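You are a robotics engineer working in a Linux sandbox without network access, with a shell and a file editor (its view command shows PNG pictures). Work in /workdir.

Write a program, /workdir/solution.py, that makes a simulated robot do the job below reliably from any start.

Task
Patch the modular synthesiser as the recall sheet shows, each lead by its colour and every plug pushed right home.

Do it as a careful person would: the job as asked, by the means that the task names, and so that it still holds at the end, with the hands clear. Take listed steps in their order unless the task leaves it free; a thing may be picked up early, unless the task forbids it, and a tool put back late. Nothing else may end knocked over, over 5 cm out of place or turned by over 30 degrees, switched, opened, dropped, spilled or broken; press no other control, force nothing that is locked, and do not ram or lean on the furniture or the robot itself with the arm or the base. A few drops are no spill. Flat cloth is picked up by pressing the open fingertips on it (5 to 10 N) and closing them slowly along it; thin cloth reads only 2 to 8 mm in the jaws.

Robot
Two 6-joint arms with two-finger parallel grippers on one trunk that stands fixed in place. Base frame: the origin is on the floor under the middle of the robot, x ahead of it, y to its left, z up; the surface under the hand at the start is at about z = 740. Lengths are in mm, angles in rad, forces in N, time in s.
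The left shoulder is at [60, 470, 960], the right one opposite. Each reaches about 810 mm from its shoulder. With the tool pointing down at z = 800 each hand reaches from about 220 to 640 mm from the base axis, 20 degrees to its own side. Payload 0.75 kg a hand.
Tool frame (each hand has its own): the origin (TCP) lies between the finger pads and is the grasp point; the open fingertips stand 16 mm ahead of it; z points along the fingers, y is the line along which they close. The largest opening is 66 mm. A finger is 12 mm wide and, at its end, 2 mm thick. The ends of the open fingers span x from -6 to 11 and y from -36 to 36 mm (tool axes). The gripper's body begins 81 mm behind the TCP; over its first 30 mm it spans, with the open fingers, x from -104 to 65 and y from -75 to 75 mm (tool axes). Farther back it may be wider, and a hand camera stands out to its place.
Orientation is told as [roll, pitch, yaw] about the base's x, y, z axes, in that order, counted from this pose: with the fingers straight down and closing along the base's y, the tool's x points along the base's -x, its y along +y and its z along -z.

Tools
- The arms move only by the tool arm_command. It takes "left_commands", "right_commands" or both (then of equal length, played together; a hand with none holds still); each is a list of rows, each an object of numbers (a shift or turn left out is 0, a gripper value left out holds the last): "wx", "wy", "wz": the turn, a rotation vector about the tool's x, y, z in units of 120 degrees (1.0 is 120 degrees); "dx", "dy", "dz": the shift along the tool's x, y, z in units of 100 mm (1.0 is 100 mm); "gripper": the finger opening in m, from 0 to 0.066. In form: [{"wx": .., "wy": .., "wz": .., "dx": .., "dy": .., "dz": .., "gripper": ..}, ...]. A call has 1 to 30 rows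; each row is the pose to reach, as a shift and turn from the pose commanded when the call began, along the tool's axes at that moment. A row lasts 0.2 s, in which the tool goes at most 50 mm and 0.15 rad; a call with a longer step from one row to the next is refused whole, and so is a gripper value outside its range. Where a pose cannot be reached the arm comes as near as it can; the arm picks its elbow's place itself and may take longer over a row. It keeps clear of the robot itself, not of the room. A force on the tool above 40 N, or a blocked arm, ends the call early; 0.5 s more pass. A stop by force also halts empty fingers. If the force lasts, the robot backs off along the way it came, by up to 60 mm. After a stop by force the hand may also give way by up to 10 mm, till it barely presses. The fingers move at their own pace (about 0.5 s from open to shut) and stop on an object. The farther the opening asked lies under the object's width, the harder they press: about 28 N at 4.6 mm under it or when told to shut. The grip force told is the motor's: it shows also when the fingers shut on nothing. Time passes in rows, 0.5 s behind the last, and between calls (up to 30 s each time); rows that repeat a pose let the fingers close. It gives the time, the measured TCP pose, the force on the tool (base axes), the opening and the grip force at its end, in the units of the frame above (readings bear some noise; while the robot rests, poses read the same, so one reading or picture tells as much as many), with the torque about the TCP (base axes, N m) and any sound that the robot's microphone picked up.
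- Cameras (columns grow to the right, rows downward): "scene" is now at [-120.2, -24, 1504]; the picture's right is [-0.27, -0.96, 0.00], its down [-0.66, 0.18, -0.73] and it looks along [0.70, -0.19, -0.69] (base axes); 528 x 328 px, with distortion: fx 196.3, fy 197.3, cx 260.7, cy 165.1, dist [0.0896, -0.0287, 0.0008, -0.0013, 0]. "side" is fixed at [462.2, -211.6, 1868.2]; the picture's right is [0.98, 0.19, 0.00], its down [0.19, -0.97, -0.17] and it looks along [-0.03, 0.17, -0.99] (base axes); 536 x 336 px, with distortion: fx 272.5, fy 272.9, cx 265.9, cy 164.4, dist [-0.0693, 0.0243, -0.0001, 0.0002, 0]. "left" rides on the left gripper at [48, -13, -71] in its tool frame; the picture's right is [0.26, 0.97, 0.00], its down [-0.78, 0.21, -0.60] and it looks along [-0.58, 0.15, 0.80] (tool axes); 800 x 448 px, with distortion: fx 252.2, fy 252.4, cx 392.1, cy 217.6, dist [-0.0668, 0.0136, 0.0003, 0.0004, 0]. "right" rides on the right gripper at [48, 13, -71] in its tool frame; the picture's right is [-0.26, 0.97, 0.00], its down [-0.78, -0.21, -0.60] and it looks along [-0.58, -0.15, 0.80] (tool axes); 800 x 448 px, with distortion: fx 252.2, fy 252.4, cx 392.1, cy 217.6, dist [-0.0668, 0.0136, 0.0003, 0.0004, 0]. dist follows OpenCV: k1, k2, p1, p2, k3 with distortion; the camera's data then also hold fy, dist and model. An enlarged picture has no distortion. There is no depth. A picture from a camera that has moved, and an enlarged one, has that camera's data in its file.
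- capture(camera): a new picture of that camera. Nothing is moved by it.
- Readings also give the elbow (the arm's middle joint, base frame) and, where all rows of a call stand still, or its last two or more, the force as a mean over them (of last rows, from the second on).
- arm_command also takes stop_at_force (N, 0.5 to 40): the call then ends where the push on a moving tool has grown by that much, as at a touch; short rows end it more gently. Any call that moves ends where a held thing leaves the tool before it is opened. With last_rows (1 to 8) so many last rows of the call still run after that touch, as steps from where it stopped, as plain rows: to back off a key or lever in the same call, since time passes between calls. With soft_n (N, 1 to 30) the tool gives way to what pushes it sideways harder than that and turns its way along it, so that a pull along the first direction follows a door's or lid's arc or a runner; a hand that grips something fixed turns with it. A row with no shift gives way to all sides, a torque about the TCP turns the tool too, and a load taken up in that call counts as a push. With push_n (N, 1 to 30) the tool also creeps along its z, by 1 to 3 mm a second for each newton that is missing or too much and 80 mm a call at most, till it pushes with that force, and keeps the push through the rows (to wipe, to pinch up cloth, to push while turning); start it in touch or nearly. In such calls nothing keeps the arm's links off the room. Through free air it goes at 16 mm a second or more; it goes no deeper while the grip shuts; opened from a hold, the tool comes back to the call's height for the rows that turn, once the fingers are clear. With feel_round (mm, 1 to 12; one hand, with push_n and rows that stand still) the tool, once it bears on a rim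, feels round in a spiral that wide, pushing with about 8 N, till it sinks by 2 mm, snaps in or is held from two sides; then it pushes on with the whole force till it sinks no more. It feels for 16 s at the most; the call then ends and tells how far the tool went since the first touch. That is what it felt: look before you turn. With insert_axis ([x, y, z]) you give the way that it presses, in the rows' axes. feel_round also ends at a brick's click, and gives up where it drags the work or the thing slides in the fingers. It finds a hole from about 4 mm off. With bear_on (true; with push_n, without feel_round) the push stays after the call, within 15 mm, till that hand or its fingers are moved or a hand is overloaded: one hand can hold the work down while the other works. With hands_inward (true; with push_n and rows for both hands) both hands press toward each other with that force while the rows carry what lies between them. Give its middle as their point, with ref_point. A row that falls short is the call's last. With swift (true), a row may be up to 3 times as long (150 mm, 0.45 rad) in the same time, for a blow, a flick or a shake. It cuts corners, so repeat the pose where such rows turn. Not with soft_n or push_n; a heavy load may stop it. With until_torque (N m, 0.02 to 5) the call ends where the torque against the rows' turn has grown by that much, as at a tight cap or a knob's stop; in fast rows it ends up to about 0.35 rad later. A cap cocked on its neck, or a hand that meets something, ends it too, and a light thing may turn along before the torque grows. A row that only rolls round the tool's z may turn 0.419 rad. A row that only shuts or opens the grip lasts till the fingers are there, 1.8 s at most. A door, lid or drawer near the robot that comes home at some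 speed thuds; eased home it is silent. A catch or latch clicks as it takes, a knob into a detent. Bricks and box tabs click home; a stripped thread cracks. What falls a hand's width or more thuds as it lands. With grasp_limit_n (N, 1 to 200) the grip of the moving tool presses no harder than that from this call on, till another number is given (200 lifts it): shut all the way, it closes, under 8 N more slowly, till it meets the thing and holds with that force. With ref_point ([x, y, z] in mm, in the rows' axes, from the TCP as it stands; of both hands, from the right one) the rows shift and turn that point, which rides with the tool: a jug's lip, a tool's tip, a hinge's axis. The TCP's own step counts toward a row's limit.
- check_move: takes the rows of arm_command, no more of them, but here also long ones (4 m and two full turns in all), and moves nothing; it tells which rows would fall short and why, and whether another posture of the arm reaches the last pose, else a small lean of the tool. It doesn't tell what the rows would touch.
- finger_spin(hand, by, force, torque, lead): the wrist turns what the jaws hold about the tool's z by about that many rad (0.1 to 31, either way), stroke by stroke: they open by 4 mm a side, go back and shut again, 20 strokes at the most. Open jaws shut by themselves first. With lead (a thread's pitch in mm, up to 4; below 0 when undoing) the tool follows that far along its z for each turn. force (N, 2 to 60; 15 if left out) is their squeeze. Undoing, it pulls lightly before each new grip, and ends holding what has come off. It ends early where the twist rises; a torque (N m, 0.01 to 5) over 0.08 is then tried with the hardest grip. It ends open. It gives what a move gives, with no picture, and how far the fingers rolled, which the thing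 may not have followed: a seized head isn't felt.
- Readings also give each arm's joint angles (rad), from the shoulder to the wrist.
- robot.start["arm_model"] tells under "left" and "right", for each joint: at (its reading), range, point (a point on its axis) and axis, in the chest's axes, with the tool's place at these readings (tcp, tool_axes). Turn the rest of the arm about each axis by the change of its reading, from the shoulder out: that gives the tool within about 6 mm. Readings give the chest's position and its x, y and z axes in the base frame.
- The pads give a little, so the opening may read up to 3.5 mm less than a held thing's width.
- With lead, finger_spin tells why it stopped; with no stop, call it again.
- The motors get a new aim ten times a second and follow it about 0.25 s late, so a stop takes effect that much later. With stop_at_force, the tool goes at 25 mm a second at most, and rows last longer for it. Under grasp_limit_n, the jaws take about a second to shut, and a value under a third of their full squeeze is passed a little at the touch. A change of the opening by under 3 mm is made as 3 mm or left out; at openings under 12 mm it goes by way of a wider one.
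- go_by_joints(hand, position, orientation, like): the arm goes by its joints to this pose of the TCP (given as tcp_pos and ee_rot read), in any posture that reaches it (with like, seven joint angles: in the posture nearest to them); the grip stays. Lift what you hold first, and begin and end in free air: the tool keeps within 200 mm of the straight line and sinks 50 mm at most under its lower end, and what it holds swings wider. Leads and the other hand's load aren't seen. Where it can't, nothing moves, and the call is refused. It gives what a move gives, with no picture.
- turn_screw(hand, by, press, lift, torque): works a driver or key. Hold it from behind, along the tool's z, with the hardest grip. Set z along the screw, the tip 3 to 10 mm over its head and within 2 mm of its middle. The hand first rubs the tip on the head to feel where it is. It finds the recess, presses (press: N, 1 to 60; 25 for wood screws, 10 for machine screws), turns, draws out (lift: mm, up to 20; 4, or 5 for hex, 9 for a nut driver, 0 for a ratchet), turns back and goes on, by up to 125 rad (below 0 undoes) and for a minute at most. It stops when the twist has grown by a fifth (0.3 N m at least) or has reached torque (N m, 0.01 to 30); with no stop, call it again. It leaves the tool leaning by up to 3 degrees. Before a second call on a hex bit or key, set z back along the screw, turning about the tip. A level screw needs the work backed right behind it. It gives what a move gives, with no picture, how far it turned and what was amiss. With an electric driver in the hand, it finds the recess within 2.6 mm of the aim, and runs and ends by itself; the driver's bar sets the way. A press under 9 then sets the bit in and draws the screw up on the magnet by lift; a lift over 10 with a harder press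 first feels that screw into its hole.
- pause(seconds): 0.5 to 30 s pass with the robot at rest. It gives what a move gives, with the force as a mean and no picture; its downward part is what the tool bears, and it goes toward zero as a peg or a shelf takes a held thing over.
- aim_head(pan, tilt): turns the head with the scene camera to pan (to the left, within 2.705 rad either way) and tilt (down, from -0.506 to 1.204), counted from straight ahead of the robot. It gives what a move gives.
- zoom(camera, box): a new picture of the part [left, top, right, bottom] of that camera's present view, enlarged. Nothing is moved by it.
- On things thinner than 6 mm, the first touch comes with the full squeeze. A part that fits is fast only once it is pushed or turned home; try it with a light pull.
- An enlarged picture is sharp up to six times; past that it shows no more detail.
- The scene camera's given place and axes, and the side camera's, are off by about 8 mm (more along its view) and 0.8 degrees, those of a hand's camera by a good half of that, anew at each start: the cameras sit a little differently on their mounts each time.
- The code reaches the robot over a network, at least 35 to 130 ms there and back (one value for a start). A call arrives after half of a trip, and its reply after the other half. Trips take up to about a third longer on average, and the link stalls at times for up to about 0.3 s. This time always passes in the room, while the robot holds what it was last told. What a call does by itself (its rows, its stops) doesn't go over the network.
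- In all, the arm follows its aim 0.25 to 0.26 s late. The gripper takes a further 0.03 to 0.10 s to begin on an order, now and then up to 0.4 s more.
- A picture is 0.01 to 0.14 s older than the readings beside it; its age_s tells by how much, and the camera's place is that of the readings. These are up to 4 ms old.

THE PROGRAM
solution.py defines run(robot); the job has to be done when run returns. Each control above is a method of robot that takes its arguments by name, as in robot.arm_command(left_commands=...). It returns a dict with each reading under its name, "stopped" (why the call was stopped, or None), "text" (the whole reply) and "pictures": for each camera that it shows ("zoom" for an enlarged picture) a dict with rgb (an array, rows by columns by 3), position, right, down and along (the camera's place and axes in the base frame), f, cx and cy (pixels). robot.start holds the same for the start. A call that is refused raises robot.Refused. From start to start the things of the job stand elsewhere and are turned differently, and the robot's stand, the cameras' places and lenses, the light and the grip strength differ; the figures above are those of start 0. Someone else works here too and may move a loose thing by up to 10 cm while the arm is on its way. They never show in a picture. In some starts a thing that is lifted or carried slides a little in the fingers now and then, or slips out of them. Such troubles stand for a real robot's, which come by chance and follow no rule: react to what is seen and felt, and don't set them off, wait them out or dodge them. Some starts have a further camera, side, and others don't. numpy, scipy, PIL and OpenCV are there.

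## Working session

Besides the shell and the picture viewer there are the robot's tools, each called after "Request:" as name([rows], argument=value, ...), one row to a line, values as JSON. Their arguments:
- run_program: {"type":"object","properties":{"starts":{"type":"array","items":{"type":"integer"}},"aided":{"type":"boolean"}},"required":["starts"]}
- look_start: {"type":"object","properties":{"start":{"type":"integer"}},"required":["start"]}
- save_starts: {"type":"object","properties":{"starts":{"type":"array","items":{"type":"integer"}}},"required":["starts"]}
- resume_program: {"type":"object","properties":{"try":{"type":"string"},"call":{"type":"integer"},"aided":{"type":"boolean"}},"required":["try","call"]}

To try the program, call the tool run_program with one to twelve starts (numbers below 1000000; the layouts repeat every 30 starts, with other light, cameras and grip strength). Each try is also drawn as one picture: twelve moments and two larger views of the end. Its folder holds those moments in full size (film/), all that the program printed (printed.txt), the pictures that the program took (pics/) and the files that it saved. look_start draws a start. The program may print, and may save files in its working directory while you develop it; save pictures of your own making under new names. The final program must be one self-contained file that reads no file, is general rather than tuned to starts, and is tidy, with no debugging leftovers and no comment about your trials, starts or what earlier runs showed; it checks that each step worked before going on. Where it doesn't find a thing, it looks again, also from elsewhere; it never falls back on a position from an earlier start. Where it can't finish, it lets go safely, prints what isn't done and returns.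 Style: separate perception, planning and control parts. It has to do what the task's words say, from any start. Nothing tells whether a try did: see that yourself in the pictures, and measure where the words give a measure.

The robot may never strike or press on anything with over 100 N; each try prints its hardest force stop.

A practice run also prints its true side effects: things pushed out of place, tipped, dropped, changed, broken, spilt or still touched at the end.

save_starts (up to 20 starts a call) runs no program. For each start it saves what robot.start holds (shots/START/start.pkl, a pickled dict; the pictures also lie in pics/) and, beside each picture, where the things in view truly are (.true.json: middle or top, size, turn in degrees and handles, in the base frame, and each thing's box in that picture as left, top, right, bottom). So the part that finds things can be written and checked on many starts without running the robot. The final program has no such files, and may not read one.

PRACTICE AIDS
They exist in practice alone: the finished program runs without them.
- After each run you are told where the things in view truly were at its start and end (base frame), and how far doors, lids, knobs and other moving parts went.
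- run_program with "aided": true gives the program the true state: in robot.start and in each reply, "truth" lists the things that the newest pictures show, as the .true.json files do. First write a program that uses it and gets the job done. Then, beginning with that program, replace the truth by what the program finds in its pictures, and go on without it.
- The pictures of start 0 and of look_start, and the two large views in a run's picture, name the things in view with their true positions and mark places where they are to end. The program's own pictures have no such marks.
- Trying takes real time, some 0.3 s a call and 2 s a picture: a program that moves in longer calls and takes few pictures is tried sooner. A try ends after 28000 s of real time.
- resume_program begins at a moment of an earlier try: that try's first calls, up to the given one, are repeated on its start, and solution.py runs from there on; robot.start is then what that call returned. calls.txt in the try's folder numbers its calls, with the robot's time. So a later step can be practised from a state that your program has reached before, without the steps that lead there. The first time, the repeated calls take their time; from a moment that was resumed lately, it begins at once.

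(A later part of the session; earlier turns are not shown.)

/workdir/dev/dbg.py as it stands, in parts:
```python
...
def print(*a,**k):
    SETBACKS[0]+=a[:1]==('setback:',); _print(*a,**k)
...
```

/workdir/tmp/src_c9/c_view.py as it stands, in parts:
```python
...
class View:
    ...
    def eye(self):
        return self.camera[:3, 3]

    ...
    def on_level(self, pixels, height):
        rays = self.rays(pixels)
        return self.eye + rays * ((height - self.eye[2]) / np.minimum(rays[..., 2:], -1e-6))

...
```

```bash
cd /workdir && sed -n 25,65p src/c_view.py
```

```text
        local = apply(inverse(self.camera if camera is None else camera), points)
        depth = np.maximum(local[..., 2], 1e-3)
        x, y = np.clip(local[..., 0] / depth, -4, 4), np.clip(local[..., 1] / depth, -4, 4)
        k1, k2, p1, p2, k3 = self.bend
        r = np.minimum(x * x + y * y, 5.0)
        gain = 1 + r * (k1 + r * (k2 + r * k3))
        bent = np.stack([x * gain + 2 * p1 * x * y + p2 * (r + 2 * x * x),
                         y * gain + p1 * (r + 2 * y * y) + 2 * p2 * x * y], axis=-1)
        return np.where(local[..., 2:] > 1.0, bent * self.focal + self.centre, -1e4)

    def rays(self, pixels):
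        pixels = np.asarray(pixels, float)
        lens = np.array([[self.focal[0], 0, self.centre[0]], [0, self.focal[1], self.centre[1]], [0, 0, 1]])
        flat = cv2.undistortPointsIter(pixels.reshape(-1, 1, 2), lens, self.bend, None, None,
                                       (cv2.TERM_CRITERIA_COUNT, 30, 0)).reshape(-1, 2)
        return unit(np.c_[flat, np.ones(len(flat))] @ self.camera[:3, :3].T).reshape(pixels.shape[:-1] + (3,))

    def on_level(self, pixels, height):
        rays = self.rays(pixels)
        return self.eye + rays * ((height - self.eye[2]) / np.minimum(rays[..., 2:], -1e-6))

    def shows(self, points, border=0.0):
        pixels = self.project(points)
        return np.all((pixels >= border) & (pixels <= self.size - 1 - border), axis=-1)

    def scale_at(self, point):
        """Pixels to the millimetre at this point."""
        return self.focal[0] / max((point - self.eye) @ self.camera[:3, 2], 1.0)

    def zoom_box(self, camera, points, margin):
        """The part of the picture that holds these points, with a margin in mm, from another place of the camera."""
        pixels, size = self.project(points, camera), self.size
        spare = margin * self.focal[0] / distance(points, camera[:3, 3]).min()
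        low, high = np.clip(pixels.min(axis=0) - spare, 0, size), np.clip(pixels.max(axis=0) + spare, 0, size)
        half = size * np.clip(((high - low) / size).max(), 1 / 6, 1.0) / 2
        middle = np.clip((low + high) / 2, half, size - half)
        return [int(edge) for edge in np.r_[middle - half, middle + half].round()]

    def blank(self, frame, half_x, half_y):
        """Blackens a rectangle on the x-y plane of a frame."""
        steps = np.linspace(-1.0, 1.0, 40)
```

```bash
cd /workdir && python3 - <<'E'
s=open('src/c_view.py').read()
old='''    def on_level(self, pixels, height):
        rays = self.rays(pixels)
        return self.eye + rays * ((height - self.eye[2]) / np.minimum(rays[..., 2:], -1e-6))

'''
assert old in s
open('src/c_view.py','w').write(s.replace(old,''))
E
grep -n "on_level" -r src dev | head; cp -r src tmp/src_c10; (timeout 500 python3 dev/mock.py 0 2 | tail -15); python3 dev/final.py; wc -l solution.py
```

```text
0 [471.  70.]  y:ht[hold the 3.01]LhL g:tLhL w:tLhL r:tRhR p:ht(s126)LR b:ht[hold the 3.87]LR 12 609s cpu 70
1 [ 379. -121.]  g:htLR y:tRhR w:htRL r:tRhR b:tRhR p:htLR 12 614s cpu 75
undefined set()
2614 lines; longest 139 ; dropped 33
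2614 solution.py
```

```bash
cd /workdir && python3 -c "
import numpy as np
r=np.random.default_rng(7)
l=r.permutation(30)
print([int(x+30*r.integers(7,30)) for x in l], l)
"; python3 -c "import ast;ast.parse(open('solution.py').read())"; cp solution.py tmp/solution_c10.py
```

```text
[312, 794, 634, 298, 262, 534, 227, 303, 567, 889, 528, 763, 840, 775, 653, 520, 548, 397, 541, 465, 366, 886, 230, 275, 359, 896, 662, 831, 339, 701] [12 14  4 28 22 24 17  3 27 19 18 13  0 25 23 10  8  7  1 15  6 16 20  5
 29 26  2 21  9 11]
```

Request:
run_program(starts=[312,794,634,298,262,534,227,303,567,889,528,763])

```text
start 312: the program ran to its end; ended at 1690 s after 917 calls; force stops 0; side effects: none; picture: runs/067_start312/film.png
truly, at the start (base frame, mm): yellow patch lead middle [468.0, 372.0, 743.0]; yellow patch plug middle [592.0, 402.0, 747.0], turned 94.0 degrees; yellow patch plug middle [595.0, 357.0, 747.0], turned 94.0 degrees; white patch lead middle [416.0, -291.0, 743.0]; white patch plug middle [540.0, -260.0, 747.0], turned 94.0 degrees; white patch plug middle [543.0, -305.0, 747.0], turned 94.0 degrees; blue patch lead middle [433.0, 293.0, 743.0]; blue patch plug middle [559.0, 316.0, 747.0], turned 90.0 degrees; blue patch plug middle [559.0, 271.0, 747.0], turned 90.0 degrees; green patch lead middle [498.0, -108.0, 743.0]; green patch plug middle [626.0, -116.0, 747.0], turned 76.0 degrees; green patch plug middle [615.0, -160.0, 747.0], turned 76.0 degrees; red patch lead middle [328.0, 550.0, 743.0]; red patch plug middle [441.0, 491.0, 747.0], turned 52.0 degrees; red patch plug middle [414.0, 456.0, 747.0], turned 52.0 degrees; purple patch lead middle [539.0, -200.0, 743.0]
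truly, at the end (base frame, mm): yellow patch lead middle [428.0, 209.0, 849.0]; yellow patch plug middle [468.0, 186.0, 808.0], turned 59.0 degrees; yellow patch plug middle [459.0, 131.0, 808.0], turned -105.0 degrees; white patch lead middle [459.0, 102.0, 921.0]; white patch plug middle [440.0, 20.0, 808.0], turned -116.0 degrees; white patch plug middle [425.0, 192.0, 808.0], turned 127.0 degrees; blue patch lead middle [411.0, 31.0, 870.0]; blue patch plug middle [380.0, -83.0, 808.0], turned 93.0 degrees; blue patch plug middle [416.0, 137.0, 808.0], turned 173.0 degrees; green patch lead middle [401.0, 7.0, 838.0]; green patch plug middle [449.0, 75.0, 808.0], turned 80.0 degrees; green patch plug middle [389.0, -28.0, 808.0], turned 58.0 degrees; red patch lead middle [401.0, -1.0, 931.0]; red patch plug middle [398.0, 27.0, 808.0], turned 56.0 degrees; red patch plug middle [431.0, -35.0, 808.0], turned 18.0 degrees; purple patch lead middle [377.0, -68.0, 931.0]
setback: the synthesiser has been shifted
setback: the green plug does not show in the right hand
setback: the green plug has turned in the fingers
setback: the green plug has turned in the fingers
setback: the green plug is not where the left hand looked for it
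setback: the right hand got a poor grip on the red plug
setback: the red plug did not go home in OSCILLATOR RAMP
The synthesiser is patched.

start 794: the program ran to its end; ended at 1364 s after 698 calls; force stops 0; side effects: none; picture: runs/067_start794/film.png
truly, at the start (base frame, mm): yellow patch lead middle [456.0, 346.0, 743.0]; yellow patch plug middle [571.0, 368.0, 747.0], turned 108.0 degrees; yellow patch plug middle [585.0, 325.0, 747.0], turned 108.0 degrees; white patch lead middle [334.0, -289.0, 743.0]; white patch plug middle [458.0, -256.0, 747.0], turned 94.0 degrees; white patch plug middle [461.0, -301.0, 747.0], turned 94.0 degrees; blue patch lead middle [327.0, 301.0, 743.0]; blue patch plug middle [452.0, 327.0, 747.0], turned 91.0 degrees; blue patch plug middle [454.0, 284.0, 747.0], turned 92.0 degrees; green patch lead middle [332.0, -160.0, 743.0]; green patch plug middle [460.0, -165.0, 747.0], turned 77.0 degrees; green patch plug middle [450.0, -209.0, 747.0], turned 77.0 degrees; red patch lead middle [457.0, 496.0, 743.0]; red patch plug middle [585.0, 505.0, 747.0], turned 84.0 degrees; red patch plug middle [580.0, 461.0, 747.0], turned 84.0 degrees; purple patch lead middle [472.0, -423.0, 743.0]
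truly, at the end (base frame, mm): yellow patch lead middle [424.0, 127.0, 855.0]; yellow patch plug middle [457.0, 142.0, 808.0], turned 94.0 degrees; yellow patch plug middle [459.0, 198.0, 808.0], turned -170.0 degrees; white patch lead middle [464.0, 117.0, 918.0]; white patch plug middle [452.0, 30.0, 808.0], turned -86.0 degrees; white patch plug middle [416.0, 199.0, 808.0], turned 129.0 degrees; blue patch lead middle [416.0, 36.0, 912.0]; blue patch plug middle [404.0, -80.0, 808.0], turned 11.0 degrees; blue patch plug middle [414.0, 144.0, 808.0], turned 139.0 degrees; green patch lead middle [395.0, 56.0, 832.0]; green patch plug middle [455.0, 86.0, 808.0], turned -101.0 degrees; green patch plug middle [407.0, -24.0, 808.0], turned -40.0 degrees; red patch lead middle [413.0, -35.0, 920.0]; red patch plug middle [409.0, 31.0, 808.0], turned 124.0 degrees; red patch plug middle [450.0, -26.0, 808.0], turned 24.0 degrees; purple patch lead middle [409.0, -43.0, 931.0]
The synthesiser is patched.

start 634: the program ran to its end; ended at 1454 s after 753 calls; force stops 0; side effects: none; picture: runs/067_start634/film.png
truly, at the start (base frame, mm): yellow patch lead middle [423.0, 232.0, 743.0]; yellow patch plug middle [550.0, 250.0, 747.0], turned 88.0 degrees; yellow patch plug middle [549.0, 205.0, 747.0], turned 88.0 degrees; white patch lead middle [389.0, -432.0, 743.0]; white patch plug middle [514.0, -408.0, 747.0], turned 90.0 degrees; white patch plug middle [514.0, -453.0, 747.0], turned 90.0 degrees; blue patch lead middle [372.0, 149.0, 743.0]; blue patch plug middle [499.0, 166.0, 747.0], turned 87.0 degrees; blue patch plug middle [497.0, 121.0, 747.0], turned 87.0 degrees; green patch lead middle [546.0, -302.0, 743.0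]; green patch plug middle [662.0, -245.0, 747.0], turned 93.0 degrees; green patch plug middle [664.0, -290.0, 747.0], turned 93.0 degrees; red patch lead middle [427.0, 358.0, 743.0]; red patch plug middle [555.0, 354.0, 747.0], turned 78.0 degrees; red patch plug middle [545.0, 310.0, 747.0], turned 78.0 degrees; purple patch lead middle [498.0, -532.0, 743.0]
truly, at the end (base frame, mm): yellow patch lead middle [493.0, 23.0, 928.0]; yellow patch plug middle [476.0, -19.0, 808.0], turned -15.0 degrees; yellow patch plug middle [468.0, 36.0, 808.0], turned 152.0 degrees; white patch lead middle [433.0, -61.0, 848.0]; white patch plug middle [490.0, -130.0, 808.0], turned 41.0 degrees; white patch plug middle [426.0, 31.0, 808.0], turned 47.0 degrees; blue patch lead middle [471.0, -125.0, 903.0]; blue patch plug middle [462.0, -247.0, 808.0], turned 25.0 degrees; blue patch plug middle [433.0, -25.0, 808.0], turned 163.0 degrees; green patch lead middle [415.0, -124.0, 844.0]; green patch plug middle [483.0, -75.0, 808.0], turned -101.0 degrees; green patch plug middle [455.0, -191.0, 808.0], turned -46.0 degrees; red patch lead middle [499.0, -128.0, 914.0]; red patch plug middle [497.0, -186.0, 808.0], turned 34.0 degrees; red patch plug middle [447.0, -136.0, 808.0], turned 112.0 degrees; purple patch lead middle [465.0, -199.0, 930.0]
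setback: the left hand got a poor grip on the green plug
setback: the left hand does not hold the green plug
setback: the right hand got a poor grip on the purple plug
The synthesiser is patched.

start 298: the program ran to its end; ended at 3310 s after 1799 calls; force stops 0; side effects: none; picture: runs/067_start298/film.png
truly, at the start (base frame, mm): yellow patch lead middle [495.0, 140.0, 743.0]; yellow patch plug middle [588.0, 230.0, 747.0], turned 125.0 degrees; yellow patch plug middle [612.0, 192.0, 747.0], turned 123.0 degrees; white patch lead middle [367.0, -381.0, 743.0]; white patch plug middle [492.0, -358.0, 747.0], turned 90.0 degrees; white patch plug middle [492.0, -403.0, 747.0], turned 90.0 degrees; blue patch lead middle [292.0, 250.0, 744.0]; blue patch plug middle [417.0, 278.0, 747.0], turned 85.0 degrees; blue patch plug middle [418.0, 231.0, 747.0], turned 93.0 degrees; green patch lead middle [423.0, -218.0, 743.0]; green patch plug middle [548.0, -244.0, 747.0], turned 70.0 degrees; green patch plug middle [531.0, -286.0, 747.0], turned 67.0 degrees; red patch lead middle [413.0, 281.0, 743.0]; red patch plug middle [520.0, 351.0, 747.0], turned 113.0 degrees; red patch plug middle [537.0, 310.0, 747.0], turned 113.0 degrees; purple patch lead middle [315.0, -457.0, 743.0]
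truly, at the end (base frame, mm): yellow patch lead middle [299.0, 50.0, 860.0]; yellow patch plug middle [288.0, 41.0, 808.0], turned -157.0 degrees; yellow patch plug middle [288.0, 97.0, 808.0], turned -150.0 degrees; white patch lead middle [306.0, 31.0, 832.0]; white patch plug middle [288.0, -71.0, 808.0], turned -106.0 degrees; white patch plug middle [245.0, 97.0, 808.0], turned -49.0 degrees; blue patch lead middle [271.0, -77.0, 855.0]; blue patch plug middle [245.0, -183.0, 811.0], turned 117.0 degrees; blue patch plug middle [245.0, 41.0, 808.0], turned 115.0 degrees; green patch lead middle [255.0, -113.0, 823.0]; green patch plug middle [288.0, -15.0, 808.0], turned 127.0 degrees; green patch plug middle [245.0, -127.0, 808.0], turned 5.0 degrees; red patch lead middle [277.0, -140.0, 842.0]; red patch plug middle [245.0, -72.0, 819.0], turned 170.0 degrees; red patch plug middle [288.0, -127.0, 808.0], turned 112.0 degrees; purple patch lead middle [262.0, -114.0, 826.0]
setback: the synthesiser has been shifted
setback: the green plug has turned in the fingers
setback: no clear way was found
setback: a free move was cut short (stopped in row 8 (left hand): the arm was blocked; the commanded pose is now the measured one)
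setback: the synthesiser has been shifted
setback: the yellow plug has turned in the fingers
setback: no clear way was found
setback: no clear way was found
setback: the right hand was stopped (None)
setback: the red plug did not go home in OSCILLATOR RAMP
setback: the red plug did not go home in OSCILLATOR RAMP
setback: the red plug did not go home in OSCILLATOR RAMP
setback: the red plug did not go home in OSCILLATOR RAMP
setback: the red plug did not go home in OSCILLATOR RAMP
setback: the red plug did not go home in OSCILLATOR RAMP
setback: the right hand got a poor grip on the red plug
setback: the red plug did not go home in OSCILLATOR RAMP
setback: the synthesiser has been shifted
setback: the blue plug did not go home in AMPLIFIER LEVEL
setback: the blue plug did not go home in AMPLIFIER LEVEL
setback: the blue plug did not go home in AMPLIFIER LEVEL
setback: no clear way was found
setback: the left hand was stopped (None)
setback: the blue plug did not go home in AMPLIFIER LEVEL
setback: the blue plug did not go home in AMPLIFIER LEVEL
setback: the blue plug did not go home in AMPLIFIER LEVEL
setback: the blue plug did not go home in AMPLIFIER LEVEL
setback: the left hand can't look at [ 248. -126.  820.]
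setback: the red plug does not show in OSCILLATOR RAMP
setback: the left hand can't look at [ 248. -126.  820.]
setback: the red plug does not show in OSCILLATOR RAMP
setback: the left hand can't look at [ 248. -126.  820.]
setback: the right hand got a poor grip on the blue plug
setback: the red plug does not show in OSCILLATOR RAMP
setback: the left hand can't look at [ 248. -126.  820.]
setback: the red plug does not show in OSCILLATOR RAMP
setback: the left hand can't look at [ 248. -126.  820.]
not done: the blue plug is not home in AMPLIFIER LEVEL
not done: the red plug is not home in OSCILLATOR RAMP

start 262: the program ran to its end; ended at 1740 s after 977 calls; force stops 0; side effects: none; picture: runs/067_start262/film.png
truly, at the start (base frame, mm): yellow patch lead middle [492.0, 236.0, 743.0]; yellow patch plug middle [620.0, 242.0, 747.0], turned 83.0 degrees; yellow patch plug middle [615.0, 197.0, 747.0], turned 83.0 degrees; white patch lead middle [390.0, -443.0, 743.0]; white patch plug middle [513.0, -406.0, 747.0], turned 96.0 degrees; white patch plug middle [518.0, -451.0, 747.0], turned 96.0 degrees; blue patch lead middle [388.0, 138.0, 743.0]; blue patch plug middle [501.0, 195.0, 747.0], turned 105.0 degrees; blue patch plug middle [514.0, 157.0, 747.0], turned 108.0 degrees; green patch lead middle [389.0, -350.0, 743.0]; green patch plug middle [513.0, -316.0, 747.0], turned 95.0 degrees; green patch plug middle [517.0, -361.0, 747.0], turned 95.0 degrees; red patch lead middle [344.0, 315.0, 743.0]; red patch plug middle [458.0, 372.0, 747.0], turned 107.0 degrees; red patch plug middle [471.0, 329.0, 747.0], turned 107.0 degrees; purple patch lead middle [320.0, -506.0, 743.0]
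truly, at the end (base frame, mm): yellow patch lead middle [363.0, 13.0, 845.0]; yellow patch plug middle [430.0, 48.0, 808.0], turned 57.0 degrees; yellow patch plug middle [435.0, -7.0, 828.0], turned -2.0 degrees; white patch lead middle [368.0, -50.0, 850.0]; white patch plug middle [387.0, 44.0, 808.0], turned 50.0 degrees; white patch plug middle [446.0, -119.0, 808.0], turned -71.0 degrees; blue patch lead middle [425.0, -118.0, 907.0]; blue patch plug middle [415.0, -235.0, 808.0], turned 19.0 degrees; blue patch plug middle [393.0, -12.0, 808.0], turned 159.0 degrees; green patch lead middle [476.0, -134.0, 837.0]; green patch plug middle [409.0, -179.0, 808.0], turned -102.0 degrees; green patch plug middle [441.0, -63.0, 808.0], turned 10.0 degrees; red patch lead middle [449.0, -116.0, 918.0]; red patch plug middle [452.0, -175.0, 808.0], turned 28.0 degrees; red patch plug middle [404.0, -123.0, 808.0], turned 135.0 degrees; purple patch lead middle [436.0, -184.0, 914.0]
setback: the right hand was stopped (stopped in row 13 (right hand): the arm was blocked; the commanded pose is now the measured one)
setback: something holds the right hand back
setback: something holds the right hand back
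setback: something holds the right hand back
setback: something holds the right hand back
setback: something holds the right hand back
setback: something holds the right hand back
setback: something holds the right hand back
setback: something holds the right hand back
setback: the synthesiser has been shifted
setback: something holds the right hand back
setback: something holds the right hand back
setback: something holds the right hand back
setback: something holds the right hand back
setback: something holds the right hand back
setback: something holds the right hand back
setback: something holds the right hand back
setback: something holds the right hand back
setback: something holds the right hand back
setback: something holds the right hand back
setback: something holds the right hand back
setback: something holds the right hand back
setback: something holds the right hand back
setback: something holds the right hand back
setback: something holds the right hand back
setback: something holds the right hand back
setback: the synthesiser has been shifted
not done: the yellow plug is not home in ENVELOPE GATE

start 534: the program ran to its end; ended at 1583 s after 826 calls; force stops 0; side effects: none; picture: runs/067_start534/film.png
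truly, at the start (base frame, mm): yellow patch lead middle [510.0, 278.0, 743.0]; yellow patch plug middle [631.0, 322.0, 747.0], turned 100.0 degrees; yellow patch plug middle [638.0, 278.0, 747.0], turned 100.0 degrees; white patch lead middle [532.0, -313.0, 743.0]; white patch plug middle [658.0, -290.0, 747.0], turned 90.0 degrees; white patch plug middle [657.0, -335.0, 747.0], turned 90.0 degrees; blue patch lead middle [380.0, 299.0, 744.0]; blue patch plug middle [508.0, 279.0, 747.0], turned 67.0 degrees; blue patch plug middle [488.0, 233.0, 747.0], turned 64.0 degrees; green patch lead middle [370.0, -283.0, 743.0]; green patch plug middle [488.0, -233.0, 747.0], turned 103.0 degrees; green patch plug middle [497.0, -275.0, 747.0], turned 102.0 degrees; red patch lead middle [325.0, 490.0, 743.0]; red patch plug middle [442.0, 438.0, 747.0], turned 56.0 degrees; red patch plug middle [416.0, 400.0, 747.0], turned 56.0 degrees; purple patch lead middle [463.0, -525.0, 743.0]
truly, at the end (base frame, mm): yellow patch lead middle [494.0, 162.0, 862.0]; yellow patch plug middle [519.0, 133.0, 808.0], turned 23.0 degrees; yellow patch plug middle [513.0, 77.0, 808.0], turned 171.0 degrees; white patch lead middle [439.0, 46.0, 842.0]; white patch plug middle [476.0, 137.0, 808.0], turned 125.0 degrees; white patch plug middle [503.0, -34.0, 808.0], turned -35.0 degrees; blue patch lead middle [492.0, -31.0, 896.0]; blue patch plug middle [450.0, -141.0, 808.0], turned 86.0 degrees; blue patch plug middle [471.0, 81.0, 808.0], turned 146.0 degrees; green patch lead middle [531.0, -49.0, 896.0]; green patch plug middle [508.0, 22.0, 808.0], turned -105.0 degrees; green patch plug middle [455.0, -86.0, 808.0], turned -153.0 degrees; red patch lead middle [481.0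, -43.0, 929.0]; red patch plug middle [460.0, -30.0, 808.0], turned 88.0 degrees; red patch plug middle [498.0, -90.0, 808.0], turned 108.0 degrees; purple patch lead middle [442.0, -116.0, 928.0]
setback: the right hand got a poor grip on the green plug
setback: the white plug did not go home in CLOCK HALF
setback: the right hand was stopped (stopped in row 12 (right hand): the arm was blocked; the commanded pose is now the measured one)
setback: the red plug has slid in the fingers
setback: the synthesiser has been shifted
The synthesiser is patched.

start 227: the program ran to its end; ended at 2335 s after 1336 calls; force stops 0; side effects: none; picture: runs/067_start227/film.png
truly, at the start (base frame, mm): yellow patch lead middle [314.0, 339.0, 743.0]; yellow patch plug middle [440.0, 357.0, 747.0], turned 91.0 degrees; yellow patch plug middle [439.0, 312.0, 747.0], turned 88.0 degrees; white patch lead middle [292.0, -329.0, 743.0]; white patch plug middle [418.0, -308.0, 747.0], turned 89.0 degrees; white patch plug middle [417.0, -353.0, 747.0], turned 89.0 degrees; blue patch lead middle [364.0, 259.0, 743.0]; blue patch plug middle [491.0, 272.0, 747.0], turned 86.0 degrees; blue patch plug middle [487.0, 227.0, 747.0], turned 86.0 degrees; green patch lead middle [307.0, -251.0, 743.0]; green patch plug middle [429.0, -215.0, 747.0], turned 96.0 degrees; green patch plug middle [434.0, -259.0, 747.0], turned 96.0 degrees; red patch lead middle [420.0, 399.0, 743.0]; red patch plug middle [542.0, 379.0, 747.0], turned 78.0 degrees; red patch plug middle [533.0, 335.0, 747.0], turned 78.0 degrees; purple patch lead middle [317.0, -439.0, 743.0]
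truly, at the end (base frame, mm): yellow patch lead middle [359.0, 155.0, 864.0]; yellow patch plug middle [403.0, 146.0, 808.0], turned -169.0 degrees; yellow patch plug middle [392.0, 91.0, 808.0], turned 34.0 degrees; white patch lead middle [399.0, 67.0, 916.0]; white patch plug middle [372.0, -19.0, 808.0], turned -123.0 degrees; white patch plug middle [360.0, 154.0, 808.0], turned 122.0 degrees; blue patch lead middle [368.0, -15.0, 899.0]; blue patch plug middle [309.0, -121.0, 808.0], turned -76.0 degrees; blue patch plug middle [350.0, 99.0, 808.0], turned 103.0 degrees; green patch lead middle [325.0, -23.0, 834.0]; green patch plug middle [382.0, 36.0, 808.0], turned -115.0 degrees; green patch plug middle [319.0, -66.0, 808.0], turned -13.0 degrees; red patch lead middle [391.0, -21.0, 899.0]; red patch plug middle [361.0, -74.0, 808.0], turned 2.0 degrees; red patch plug middle [330.0, -11.0, 808.0], turned 138.0 degrees; purple patch lead middle [301.0, -60.0, 850.0]
setback: the left hand does not hold the yellow plug
setback: the right hand got a poor grip on the purple plug
setback: the purple plug was not drawn out of FILTER OUT
setback: the synthesiser has been shifted
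setback: the purple plug did not go home in FILTER OUT
setback: the purple plug did not go home in FILTER OUT
setback: the purple plug did not go home in FILTER OUT
setback: the purple plug has slid in the fingers
setback: the left hand got a poor grip on the purple plug
setback: the purple plug has slid in the fingers
setback: the purple plug does not show in the left hand
setback: the purple plug did not go home in FILTER OUT
setback: the purple plug did not go home in FILTER OUT
setback: the purple plug did not go home in FILTER OUT
setback: the left hand can't look at [ 342. -123.  820.]
setback: the left hand can't look at [ 342. -123.  820.]
not done: the purple plug is not home in FILTER OUT

start 303: the program ran to its end; ended at 1568 s after 768 calls; force stops 0; side effects: none; picture: runs/067_start303/film.png
truly, at the start (base frame, mm): yellow patch lead middle [432.0, 242.0, 743.0]; yellow patch plug middle [538.0, 220.0, 747.0], turned 92.0 degrees; yellow patch plug middle [540.0, 175.0, 747.0], turned 92.0 degrees; white patch lead middle [303.0, -394.0, 743.0]; white patch plug middle [425.0, -357.0, 747.0], turned 96.0 degrees; white patch plug middle [430.0, -402.0, 747.0], turned 96.0 degrees; blue patch lead middle [317.0, 228.0, 743.0]; blue patch plug middle [444.0, 218.0, 747.0], turned 79.0 degrees; blue patch plug middle [434.0, 175.0, 747.0], turned 76.0 degrees; green patch lead middle [315.0, -292.0, 743.0]; green patch plug middle [441.0, -273.0, 747.0], turned 88.0 degrees; green patch plug middle [440.0, -318.0, 747.0], turned 88.0 degrees; red patch lead middle [260.0, 323.0, 743.0]; red patch plug middle [367.0, 394.0, 747.0], turned 113.0 degrees; red patch plug middle [385.0, 352.0, 747.0], turned 113.0 degrees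; purple patch lead middle [433.0, -468.0, 743.0]
truly, at the end (base frame, mm): yellow patch lead middle [342.0, 31.0, 918.0]; yellow patch plug middle [354.0, 33.0, 808.0], turned -55.0 degrees; yellow patch plug middle [350.0, 89.0, 808.0], turned 147.0 degrees; white patch lead middle [368.0, 11.0, 895.0]; white patch plug middle [362.0, -79.0, 808.0], turned -41.0 degrees; white patch plug middle [307.0, 86.0, 808.0], turned 30.0 degrees; blue patch lead middle [302.0, -82.0, 903.0]; blue patch plug middle [311.0, 29.0, 808.0], turned 92.0 degrees; blue patch plug middle [327.0, -194.0, 808.0], turned 137.0 degrees; green patch lead middle [378.0, -93.0, 919.0]; green patch plug middle [323.0, -138.0, 808.0], turned -116.0 degrees; green patch plug middle [358.0, -23.0, 808.0], turned 108.0 degrees; red patch lead middle [342.0, -115.0, 932.0]; red patch plug middle [319.0, -82.0, 808.0], turned 137.0 degrees; red patch plug middle [366.0, -135.0, 808.0], turned 35.0 degrees; purple patch lead middle [337.0, -135.0, 924.0]
setback: the white plug was not seen to hang still
setback: the right hand got a poor grip on the purple plug
The synthesiser is patched.

start 567: the program ran to its end; ended at 1389 s after 680 calls; force stops 0; side effects: none; picture: runs/067_start567/film.png
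truly, at the start (base frame, mm): yellow patch lead middle [318.0, 312.0, 746.0]; yellow patch plug middle [437.0, 352.0, 747.0], turned 97.0 degrees; yellow patch plug middle [448.0, 308.0, 747.0], turned 83.0 degrees; white patch lead middle [307.0, -342.0, 743.0]; white patch plug middle [430.0, -307.0, 747.0], turned 95.0 degrees; white patch plug middle [435.0, -351.0, 747.0], turned 95.0 degrees; blue patch lead middle [401.0, 236.0, 744.0]; blue patch plug middle [524.0, 248.0, 747.0], turned 76.0 degrees; blue patch plug middle [527.0, 196.0, 747.0], turned 83.0 degrees; green patch lead middle [324.0, -236.0, 743.0]; green patch plug middle [451.0, -219.0, 747.0], turned 87.0 degrees; green patch plug middle [449.0, -264.0, 747.0], turned 87.0 degrees; red patch lead middle [434.0, 308.0, 744.0]; red patch plug middle [539.0, 381.0, 747.0], turned 114.0 degrees; red patch plug middle [557.0, 340.0, 747.0], turned 113.0 degrees; purple patch lead middle [284.0, -417.0, 743.0]
truly, at the end (base frame, mm): yellow patch lead middle [430.0, 96.0, 869.0]; yellow patch plug middle [363.0, 78.0, 808.0], turned -100.0 degrees; yellow patch plug middle [368.0, 134.0, 808.0], turned 92.0 degrees; white patch lead middle [380.0, 56.0, 909.0]; white patch plug middle [353.0, -33.0, 808.0], turned -88.0 degrees; white patch plug middle [325.0, 138.0, 808.0], turned 124.0 degrees; blue patch lead middle [291.0, -38.0, 901.0]; blue patch plug middle [320.0, 82.0, 808.0], turned -137.0 degrees; blue patch plug middle [301.0, -141.0, 808.0], turned 65.0 degrees; green patch lead middle [377.0, -51.0, 901.0]; green patch plug middle [306.0, -85.0, 808.0], turned -102.0 degrees; green patch plug middle [358.0, 23.0, 808.0], turned 18.0 degrees; red patch lead middle [338.0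, -49.0, 931.0]; red patch plug middle [348.0, -89.0, 808.0], turned 17.0 degrees; red patch plug middle [310.0, -29.0, 808.0], turned 129.0 degrees; purple patch lead middle [263.0, -116.0, 914.0]
setback: the left hand got a poor grip on the blue plug
The synthesiser is patched.

start 889: the program ran to its end; ended at 1378 s after 686 calls; force stops 0; side effects: none; picture: runs/067_start889/film.png
truly, at the start (base frame, mm): yellow patch lead middle [332.0, 323.0, 743.0]; yellow patch plug middle [457.0, 351.0, 747.0], turned 93.0 degrees; yellow patch plug middle [459.0, 306.0, 747.0], turned 93.0 degrees; white patch lead middle [321.0, -330.0, 743.0]; white patch plug middle [447.0, -306.0, 747.0], turned 90.0 degrees; white patch plug middle [447.0, -351.0, 747.0], turned 90.0 degrees; blue patch lead middle [307.0, 232.0, 743.0]; blue patch plug middle [431.0, 264.0, 747.0], turned 95.0 degrees; blue patch plug middle [435.0, 219.0, 747.0], turned 95.0 degrees; green patch lead middle [274.0, -262.0, 743.0]; green patch plug middle [392.0, -211.0, 747.0], turned 103.0 degrees; green patch plug middle [402.0, -255.0, 747.0], turned 103.0 degrees; red patch lead middle [364.0, 444.0, 743.0]; red patch plug middle [489.0, 470.0, 747.0], turned 92.0 degrees; red patch plug middle [490.0, 425.0, 747.0], turned 92.0 degrees; purple patch lead middle [383.0, -428.0, 743.0]
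truly, at the end (base frame, mm): yellow patch lead middle [365.0, 130.0, 928.0]; yellow patch plug middle [342.0, 92.0, 808.0], turned -8.0 degrees; yellow patch plug middle [342.0, 148.0, 808.0], turned 147.0 degrees; white patch lead middle [361.0, 67.0, 896.0]; white patch plug middle [343.0, -20.0, 808.0], turned -84.0 degrees; white patch plug middle [299.0, 148.0, 808.0], turned 30.0 degrees; blue patch lead middle [326.0, -16.0, 888.0]; blue patch plug middle [300.0, -132.0, 808.0], turned 65.0 degrees; blue patch plug middle [299.0, 92.0, 808.0], turned 176.0 degrees; green patch lead middle [383.0, -36.0, 873.0]; green patch plug middle [300.0, -76.0, 808.0], turned -91.0 degrees; green patch plug middle [342.0, 36.0, 808.0], turned 101.0 degrees; red patch lead middle [369.0, -21.0, 887.0]; red patch plug middle [343.0, -76.0, 808.0], turned 59.0 degrees; red patch plug middle [300.0, -20.0, 808.0], turned 107.0 degrees; purple patch lead middle [284.0, -150.0, 833.0]
The synthesiser is patched.

start 528: the program ran to its end; ended at 1342 s after 669 calls; force stops 0; side effects: none; picture: runs/067_start528/film.png
truly, at the start (base frame, mm): yellow patch lead middle [478.0, 315.0, 744.0]; yellow patch plug middle [602.0, 291.0, 747.0], turned 71.0 degrees; yellow patch plug middle [593.0, 256.0, 747.0], turned 70.0 degrees; white patch lead middle [406.0, -379.0, 743.0]; white patch plug middle [532.0, -359.0, 747.0], turned 89.0 degrees; white patch plug middle [531.0, -404.0, 747.0], turned 89.0 degrees; blue patch lead middle [357.0, 230.0, 743.0]; blue patch plug middle [485.0, 224.0, 747.0], turned 77.0 degrees; blue patch plug middle [475.0, 180.0, 747.0], turned 77.0 degrees; green patch lead middle [396.0, -307.0, 743.0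]; green patch plug middle [520.0, -274.0, 747.0], turned 95.0 degrees; green patch plug middle [523.0, -319.0, 747.0], turned 95.0 degrees; red patch lead middle [403.0, 362.0, 745.0]; red patch plug middle [517.0, 426.0, 747.0], turned 109.0 degrees; red patch plug middle [528.0, 381.0, 747.0], turned 108.0 degrees; purple patch lead middle [308.0, -480.0, 743.0]
truly, at the end (base frame, mm): yellow patch lead middle [399.0, 59.0, 923.0]; yellow patch plug middle [428.0, 84.0, 808.0], turned 110.0 degrees; yellow patch plug middle [418.0, 28.0, 808.0], turned -12.0 degrees; white patch lead middle [437.0, 5.0, 868.0]; white patch plug middle [398.0, -82.0, 808.0], turned -94.0 degrees; white patch plug middle [386.0, 91.0, 808.0], turned 2.0 degrees; blue patch lead middle [389.0, -79.0, 901.0]; blue patch plug middle [335.0, -184.0, 808.0], turned -78.0 degrees; blue patch plug middle [376.0, 36.0, 808.0], turned 133.0 degrees; green patch lead middle [345.0, -44.0, 837.0]; green patch plug middle [408.0, -27.0, 808.0], turned -119.0 degrees; green patch plug middle [345.0, -129.0, 808.0], turned -63.0 degrees; red patch lead middle [415.0, -79.0, 902.0]; red patch plug middle [388.0, -137.0, 808.0], turned 11.0 degrees; red patch plug middle [356.0, -74.0, 808.0], turned 124.0 degrees; purple patch lead middle [311.0, -173.0, 918.0]
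The synthesiser is patched.

start 763: the program ran to its end; ended at 1407 s after 721 calls; force stops 0; side effects: none; picture: runs/067_start763/film.png
truly, at the start (base frame, mm): yellow patch lead middle [486.0, 335.0, 744.0]; yellow patch plug middle [616.0, 356.0, 747.0], turned 93.0 degrees; yellow patch plug middle [607.0, 326.0, 747.0], turned 93.0 degrees; white patch lead middle [323.0, -295.0, 744.0]; white patch plug middle [444.0, -334.0, 747.0], turned 55.0 degrees; white patch plug middle [435.0, -347.0, 747.0], turned 75.0 degrees; blue patch lead middle [518.0, 281.0, 744.0]; blue patch plug middle [641.0, 250.0, 747.0], turned 68.0 degrees; blue patch plug middle [624.0, 210.0, 747.0], turned 66.0 degrees; green patch lead middle [424.0, -303.0, 749.0]; green patch plug middle [536.0, -245.0, 747.0], turned -60.0 degrees; green patch plug middle [545.0, -287.0, 747.0], turned -85.0 degrees; red patch lead middle [380.0, 505.0, 743.0]; red patch plug middle [504.0, 475.0, 747.0], turned 66.0 degrees; red patch plug middle [486.0, 434.0, 747.0], turned 66.0 degrees; purple patch lead middle [508.0, -384.0, 743.0]
truly, at the end (base frame, mm): yellow patch lead middle [476.0, 102.0, 933.0]; yellow patch plug middle [477.0, 82.0, 808.0], turned -154.0 degrees; yellow patch plug middle [487.0, 137.0, 808.0], turned 100.0 degrees; white patch lead middle [494.0, 50.0, 866.0]; white patch plug middle [444.0, 144.0, 808.0], turned 156.0 degrees; white patch plug middle [459.0, -29.0, 808.0], turned 84.0 degrees; blue patch lead middle [451.0, -26.0, 905.0]; blue patch plug middle [398.0, -132.0, 808.0], turned 162.0 degrees; blue patch plug middle [435.0, 89.0, 808.0], turned 179.0 degrees; green patch lead middle [489.0, -47.0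, 872.0]; green patch plug middle [468.0, 26.0, 808.0], turned -87.0 degrees; green patch plug middle [407.0, -77.0, 808.0], turned 128.0 degrees; red patch lead middle [426.0, -52.0, 933.0]; red patch plug middle [417.0, -22.0, 808.0], turned 71.0 degrees; red patch plug middle [450.0, -84.0, 808.0], turned 61.0 degrees; purple patch lead middle [429.0, -95.0, 903.0]
setback: the right hand got a poor grip on the red plug
setback: the right hand got a poor grip on the blue plug
The synthesiser is patched.
```

```bash
cd /workdir && ls runs | tail -14 && ls runs/067_start298 && cmp solution.py tmp/solution_c10.py && echo same
```

```text
065_start136
066_start136
067_start227
067_start262
067_start298
067_start303
067_start312
067_start528
067_start534
067_start567
067_start634
067_start763
067_start794
067_start889
calls.txt
film
film.png
pics
printed.txt
solution.py
same
```

View /workdir/runs/067_start227/film.png

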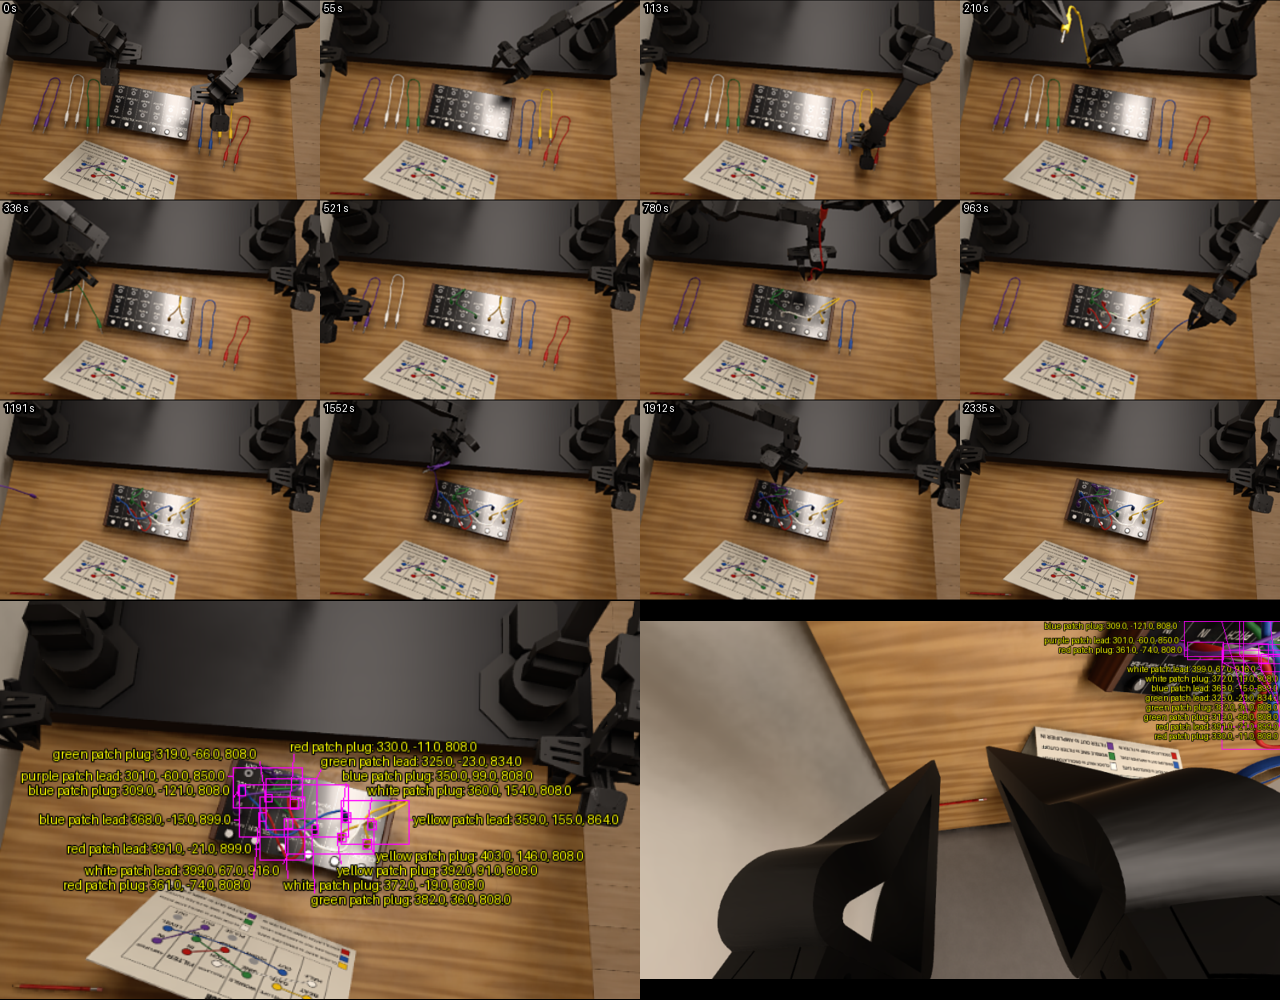

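```bash
cd /workdir && cat src/p_job.py; cat dev/cl.py; for s in 227 262 298; do ls runs/067_start$s/pics | wc -l; done
```

```text
# --------------------------------------------------------------------------------------------------
# The job: lead by lead
# --------------------------------------------------------------------------------------------------

PIN_GRIPS = [gripped(PIN_SPOT, slant, 7.0) for slant in (-70, -90, -110)]
MOST_STEPS = 30  # with one lead; it takes about five if all goes well
DOUBTFUL, PROUD = 5.0, 6.5  # heights above its jack at which a plug's barrel is looked at again, and pushed again
MOST_ROUNDS = 5  # of patching and inspecting
MOST_TIME = 3600.0  # in s; the job takes about a third of it


class Patcher(Handler):
    """The whole job: read the sheet, patch lead by lead, and inspect the result."""

    def __init__(self, robot):
        super().__init__(robot)
        self.planner = self.picker = None
        self.stock, self.steps = {}, collections.Counter()
        self.lifted, self.snagged = set(), set()  # leads that have been picked up, and those that were held back then
        self.proud = set()  # jacks whose plugs were seen to stand too high

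    def replan(self):
        self.planner = Planner([hand.model for hand in self.hands], self.room, self.patch, self.tried_entries)

    def prepare(self):
        self.calibrate_arms()
        self.calibrate_head()
        self.patch = self.read_patch()
        self.replan()

    def in_time(self):
        return self.rig.reply["t"] < MOST_TIME

    def open_leads(self):
        return [colour for colour in self.patch if self.steps[colour] < MOST_STEPS and self.in_time()
                and (len(self.room.jacks_of(colour)) < 2 or self.to_redo(colour))]

    def to_redo(self, colour):
        """The jacks in which a lead's plug sits without having snapped home."""
        return [jack for jack in self.room.jacks_of(colour) if jack in self.loose and self.tries(jack) < MOST_ENTRIES]

    def take_stock(self, side, thorough):
        self.rest(self.other(self.rig.hands[side]))
        self.stock[side] = self.survey(side, self.open_leads(), thorough)
        note("lying", side, {colour: [plug.at(45.0).round().astype(int).tolist() for plug in plugs] for colour, plugs in self.stock[side].plugs.items()},
             {colour: round(float(self.stock[side].hindrance(colour)), 1) for colour in self.stock[side].plugs})

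    def pinched(self, stock, colour):
        """Whether a lead is likely to be caught under the synthesiser; less speaks for that once it has resisted."""
        return any(self.room.runs_under_case(plug, 30.0 if colour in self.snagged else -6.0) for plug in stock.plugs[colour])

    def choose_lead(self):
        """Settles which lead comes next, and which hand picks it up; tells whether there is one."""
        if begun := [colour for colour in self.open_leads() if self.room.jacks_of(colour)]:
            self.lead = begun[0]
            return True
        pickers = {}
        for thorough in (False, True):
            if len(pickers) < len(self.open_leads()):
                for side in SIDES:
                    if thorough or side not in self.stock:
                        self.take_stock(side, thorough)
                pickers = {colour: SIDES[number] for number in self.rng.permutation(2)
                           for colour in self.stock[SIDES[number]].plugs if colour in self.open_leads()}
        if pickers:
            delays = {colour: 0.3 * self.steps[colour] - 4.0 * (colour in self.lifted) + self.stock[side].hindrance(colour)
                      - 1.5 * self.pinched(self.stock[side], colour) for colour, side in pickers.items()}
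            self.lead = self.planner.next_lead(self.room.seated, pickers, delays)
            self.picker = self.rig.hands[pickers[self.lead]]
        return bool(pickers)

    def plan(self, settled):
        """The cost and the steps (hand, jack) that finish the lead, with these hands among its pushers."""
        cost, steps = self.planner.lead_plan(self.lead, set(self.room.seated), self.picker.side, [hand.side for hand in settled])
        return cost, [(self.rig.hands[side], jack) for side, jack in steps]

    def hand_for(self, jack):
        """The hand that gets best at the plug in a jack."""
        return min(self.hands, key=lambda hand: self.planner.entry_cost(hand.side, jack, set(self.room.seated) - {jack}))

    def pick_lead(self):
        """Picks the lead up by a pin if the other hand is to push that plug, else by a barrel."""
        stock = self.stock.pop(self.picker.side)
        plugs = stock.plugs[self.lead]
        costs = {PIN_SPOT: self.plan([self.other(self.picker)])[0], BARREL_SPOT: self.plan([self.picker])[0] + 0.3}
        spots = [(cost - min(costs.values()), plug, spot) for plug in plugs for spot, cost in costs.items()]
        if pinched := self.pinched(stock, self.lead):
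            spots = [(distance(self.room.foot_of_case(plug), self.picker.model.shoulder) / 20, plug, BARREL_SPOT) for plug in plugs]
        self.rest(self.other(self.picker))
        variety = min(self.steps[self.lead] - 1.0, 6.0)
        self.pick(self.picker, [(cost + 3.0 * stock.clutter(self.lead, plug, spot) + variety * self.rng.random(), plug, spot)
                                for cost, plug, spot in spots])
        self.lifted.add(self.lead)
        self.lift_off(self.picker, pinched)

    def lift_off(self, hand, pinched):
        """Raises the lead that has just been gripped, or puts it back if it is held down."""
        grip, over_desk = hand.held, hand.line_to(shifted(hand.pose, 20.0 * UP))[-1]
        try:
            self.raise_plug(hand, 20.0 if pinched else 110.0)
            (self.hoist if pinched else self.lift)(hand)
        except Stopped:
            self.snagged.add(self.lead)
            if hand.gap > 2.0:
                with attempt():
                    self.travel({hand: over_desk}, 120.0)
            self.let_go(hand)
            raise
        with attempt():
            self.check_panel()
        self.replan()
        if pinched and not self.still_holds(hand, grip):
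            self.release(hand)
            raise Setback(f"the {self.lead} plug has turned in the fingers")

    def still_holds(self, hand, grip):
        """Whether the plug plainly shows where the fingers gripped it."""
        with attempt():
            return self.check_grip(hand) > 0.7 and grip_is(hand.held, grip)
        return False

    def advance(self):
        """The next step with the lead, from how it is held and seated now."""
        holders, seated = self.holders(), self.room.jacks_of(self.lead)
        steps = self.plan([self.other(hand) if by_pin(hand.held) else hand for hand in holders])[1]
        pushers = {hand for hand, _ in steps}
        ready = [(hand, jack) for hand, jack in steps if hand in holders and fit_to_push(hand.held)
                 and any(entries(hand.model, self.room, jack, hand.held))]
        note("plan", self.lead, [(hand.side, jack) for hand, jack in steps])
        if not holders and not seated:
            self.pick_lead()
        elif not holders:
            jack = (self.to_redo(self.lead) + seated)[0]
            self.unplug(self.hand_for(jack), jack)
        elif ready and (seated or len(holders) == 2):
            self.insert(*ready[0])
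        elif len(holders) == 2:
            self.let_go(min(holders, key=lambda hand: by_pin(hand.held)))
        else:
            holder, taker = holders[0], self.other(holders[0])
            if not seated and taker in pushers and (fit_to_push if holder in pushers else by_pin)(holder.held):
                self.rest(taker)
                self.hang(holder)
                self.check_grip(holder)
                self.take(taker, next(jack for hand, jack in steps if hand is taker))
            else:
                self.hand_over(holder, [PUSH_GRIP] if by_pin(holder.held) else PIN_GRIPS)

    def release(self, hand):
        """Frees a hand; a lead that nothing else holds is laid down first."""
        if hand.gap > 2.0 and self.holders() == [hand] and not self.seated_end():
            with attempt():
                self.rest(self.other(hand))
                self.lay_down(hand)
        with attempt():
            self.let_go(hand)

    def ways_out(self, hand):
        """Moves that may get an empty hand clear: out of a loop to one side after another, or straight back or up."""
        yield lambda: None
        if self.room.seated and self.among_cables(hand, hand.joints):
            ahead = math.atan2(hand.pose[1, 2], hand.pose[0, 2])
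            plugs = [self.room.jack(jack) for jack in self.room.jacks_of(self.lead) or self.room.seated]
            away = np.copysign(1.0, (hand.pose[:3, 3] - np.mean(plugs, axis=0)) @ heading(ahead + np.pi / 2))
            slips = [functools.partial(self.slip_out, hand, ahead + away * deg(angle)) for angle in (90, -90, 180, 45, 135, -135, -45)]
            yield from slips
            if self.other(hand).held is not None:  # a cable with a free end slides off
                yield lambda: self.let_go(self.other(hand))
            yield from slips
        yield lambda: self.let_go(hand, max(hand.gap, 24.0))
        for rise in (60.0, 120.0):
            yield lambda: self.glide(hand, shifted(hand.pose, rise * UP), 25.0)

    def clear_away(self, hand):
        """Takes an empty hand back to its rest, by one way out or another."""
        for move in self.ways_out(hand):
            with attempt():
                move()
                self.rest(hand)
                return

    def recover(self):
        """After a setback: sees what the hands still hold, and takes the empty ones out of the way."""
        for hand in self.holders():
            try:
                self.check_grip(hand)
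            except Setback as setback:
                print("setback:", setback)
                self.release(hand)
        for hand in self.hands:
            if hand.held is None and distance(hand.joints, self.rest_posture(hand)) > 0.1:
                with attempt():
                    self.let_go(hand, max(hand.gap, 24.0))
                self.clear_away(hand)
        with attempt():
            self.check_panel()
        self.replan()

    def free_hands(self):
        for hand in sorted(self.holders(), key=lambda hand: hand.pose[2, 3]):
            self.release(hand)
        with attempt():
            self.rest(*self.hands)
        for hand in self.hands:
            self.clear_away(hand)

    def patch_lead(self):
        """Works on the chosen lead till it is patched, or back on the desk."""
        setbacks = 0
        while self.lead in self.open_leads():
            self.steps[self.lead] += 1
            try:
                self.advance()
            except Setback as setback:
                print("setback:", setback)
                snapshot(self, "setback")
                setbacks += 1
                for hand in self.hands:
                    self.failed_poses[hand.side, self.lead].append(hand.pose)
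                self.recover()
                if not self.seated_end() and (setbacks > 5 or not self.holders()):
                    self.stock.clear()
                    break
        self.free_hands()
        snapshot(self, self.lead)

    def inspect(self):
        """Looks at the plugs from several sides; notes which stand proud, and which jacks are empty after all."""
        heights, empty = {jack: [] for jack in self.room.seated}, collections.Counter()
        for azimuth, hand in itertools.product((20.0, 60.0, -10.0), self.hands):
            doubtful = [jack for jack in heights if np.median(heights[jack] or np.inf) > DOUBTFUL]
            if not doubtful:
                break
            with attempt():
                self.rest(self.other(hand))
                self.go_look(hand, np.array([self.room.jack(jack) + 20.0 * UP for jack in doubtful]),
                             hand.model.sign * (azimuth + np.array([-8, 0, 8])), (25, 35, 45), range(-45, 46, 15), (230, 280, 330))
                self.check_panel(hand, 4.0)
                for jack in doubtful:
                    mouth = self.room.jack(jack)
                    if in_sight(hand.model, hand.pose, mouth + 20.0 * UP):
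                        if plug := self.see_standing(hand, self.room.seated[jack], mouth):
                            heights[jack].append(plug.at(PIN_LENGTH)[2] - mouth[2])
                        else:
                            empty[jack] += self.looks_empty(hand, jack)
        note("inspected", {jack: np.round(found, 1).tolist() for jack, found in heights.items()}, dict(empty))
        self.proud = {jack for jack in heights if np.median(heights[jack] or 0.0) > PROUD}
        for jack in heights:
            if empty[jack] and not heights[jack]:
                self.room.set_seated(jack, None)

    def undone(self):
        """What is still to do, in words."""
        if not self.patch:
            return ["the patch is not known, so no lead is plugged in"]
        return [f"the {colour} plug is not home in {JACK_NAMES[jack]}" for colour, jacks in self.patch.items()
                for jack in jacks if jack not in self.room.seated or jack in self.proud | self.loose]

    def work(self):
        for _ in range(MOST_ROUNDS):
            with attempt():
                if not self.patch:
                    self.prepare()
                while self.choose_lead():
                    self.patch_lead()
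                for jack in self.proud & set(self.room.seated):
                    self.lead = self.room.seated[jack]
                    with attempt():
                        self.reseat(self.hand_for(jack), jack)
                self.inspect()
                if not self.undone() or not self.in_time():
                    return
            self.stock.clear()
            self.free_hands()


def run(robot):
    patcher = Patcher(robot)
    try:
        patcher.work()
    finally:
        patcher.free_hands()
        print("\n".join(f"not done: {item}" for item in patcher.undone()) or "The synthesiser is patched.")
# cl.py run.start a b : motion calls with poses and forces
exec(open('/workdir/dev/state.py').read())
r,a,b=sys.argv[1],int(sys.argv[2]),int(sys.argv[3])
for n,name,k,text,before in calls(r):
    if a<=n<=b and name=='arm_command':
        sides=[s for s in SIDES if s+'_commands' in k]
        print(n,f"t={float(text.split('t:')[1].split()[0]):.0f}",len(k[sides[0]+'_commands']),'bear' if 'push_n' in k else '',*[f"{s[0]} {reading(text,s+'_tcp_pos').round().astype(int)} F{reading(text,s+'_contact_force').round().astype(int)} g{float(reading(text,s+'_finger_gap')):.0f}" for s in sides],*[l[:50] for l in text.split('\n') if 'heard' in l or 'stopped' in l])
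1142
762
1336
```

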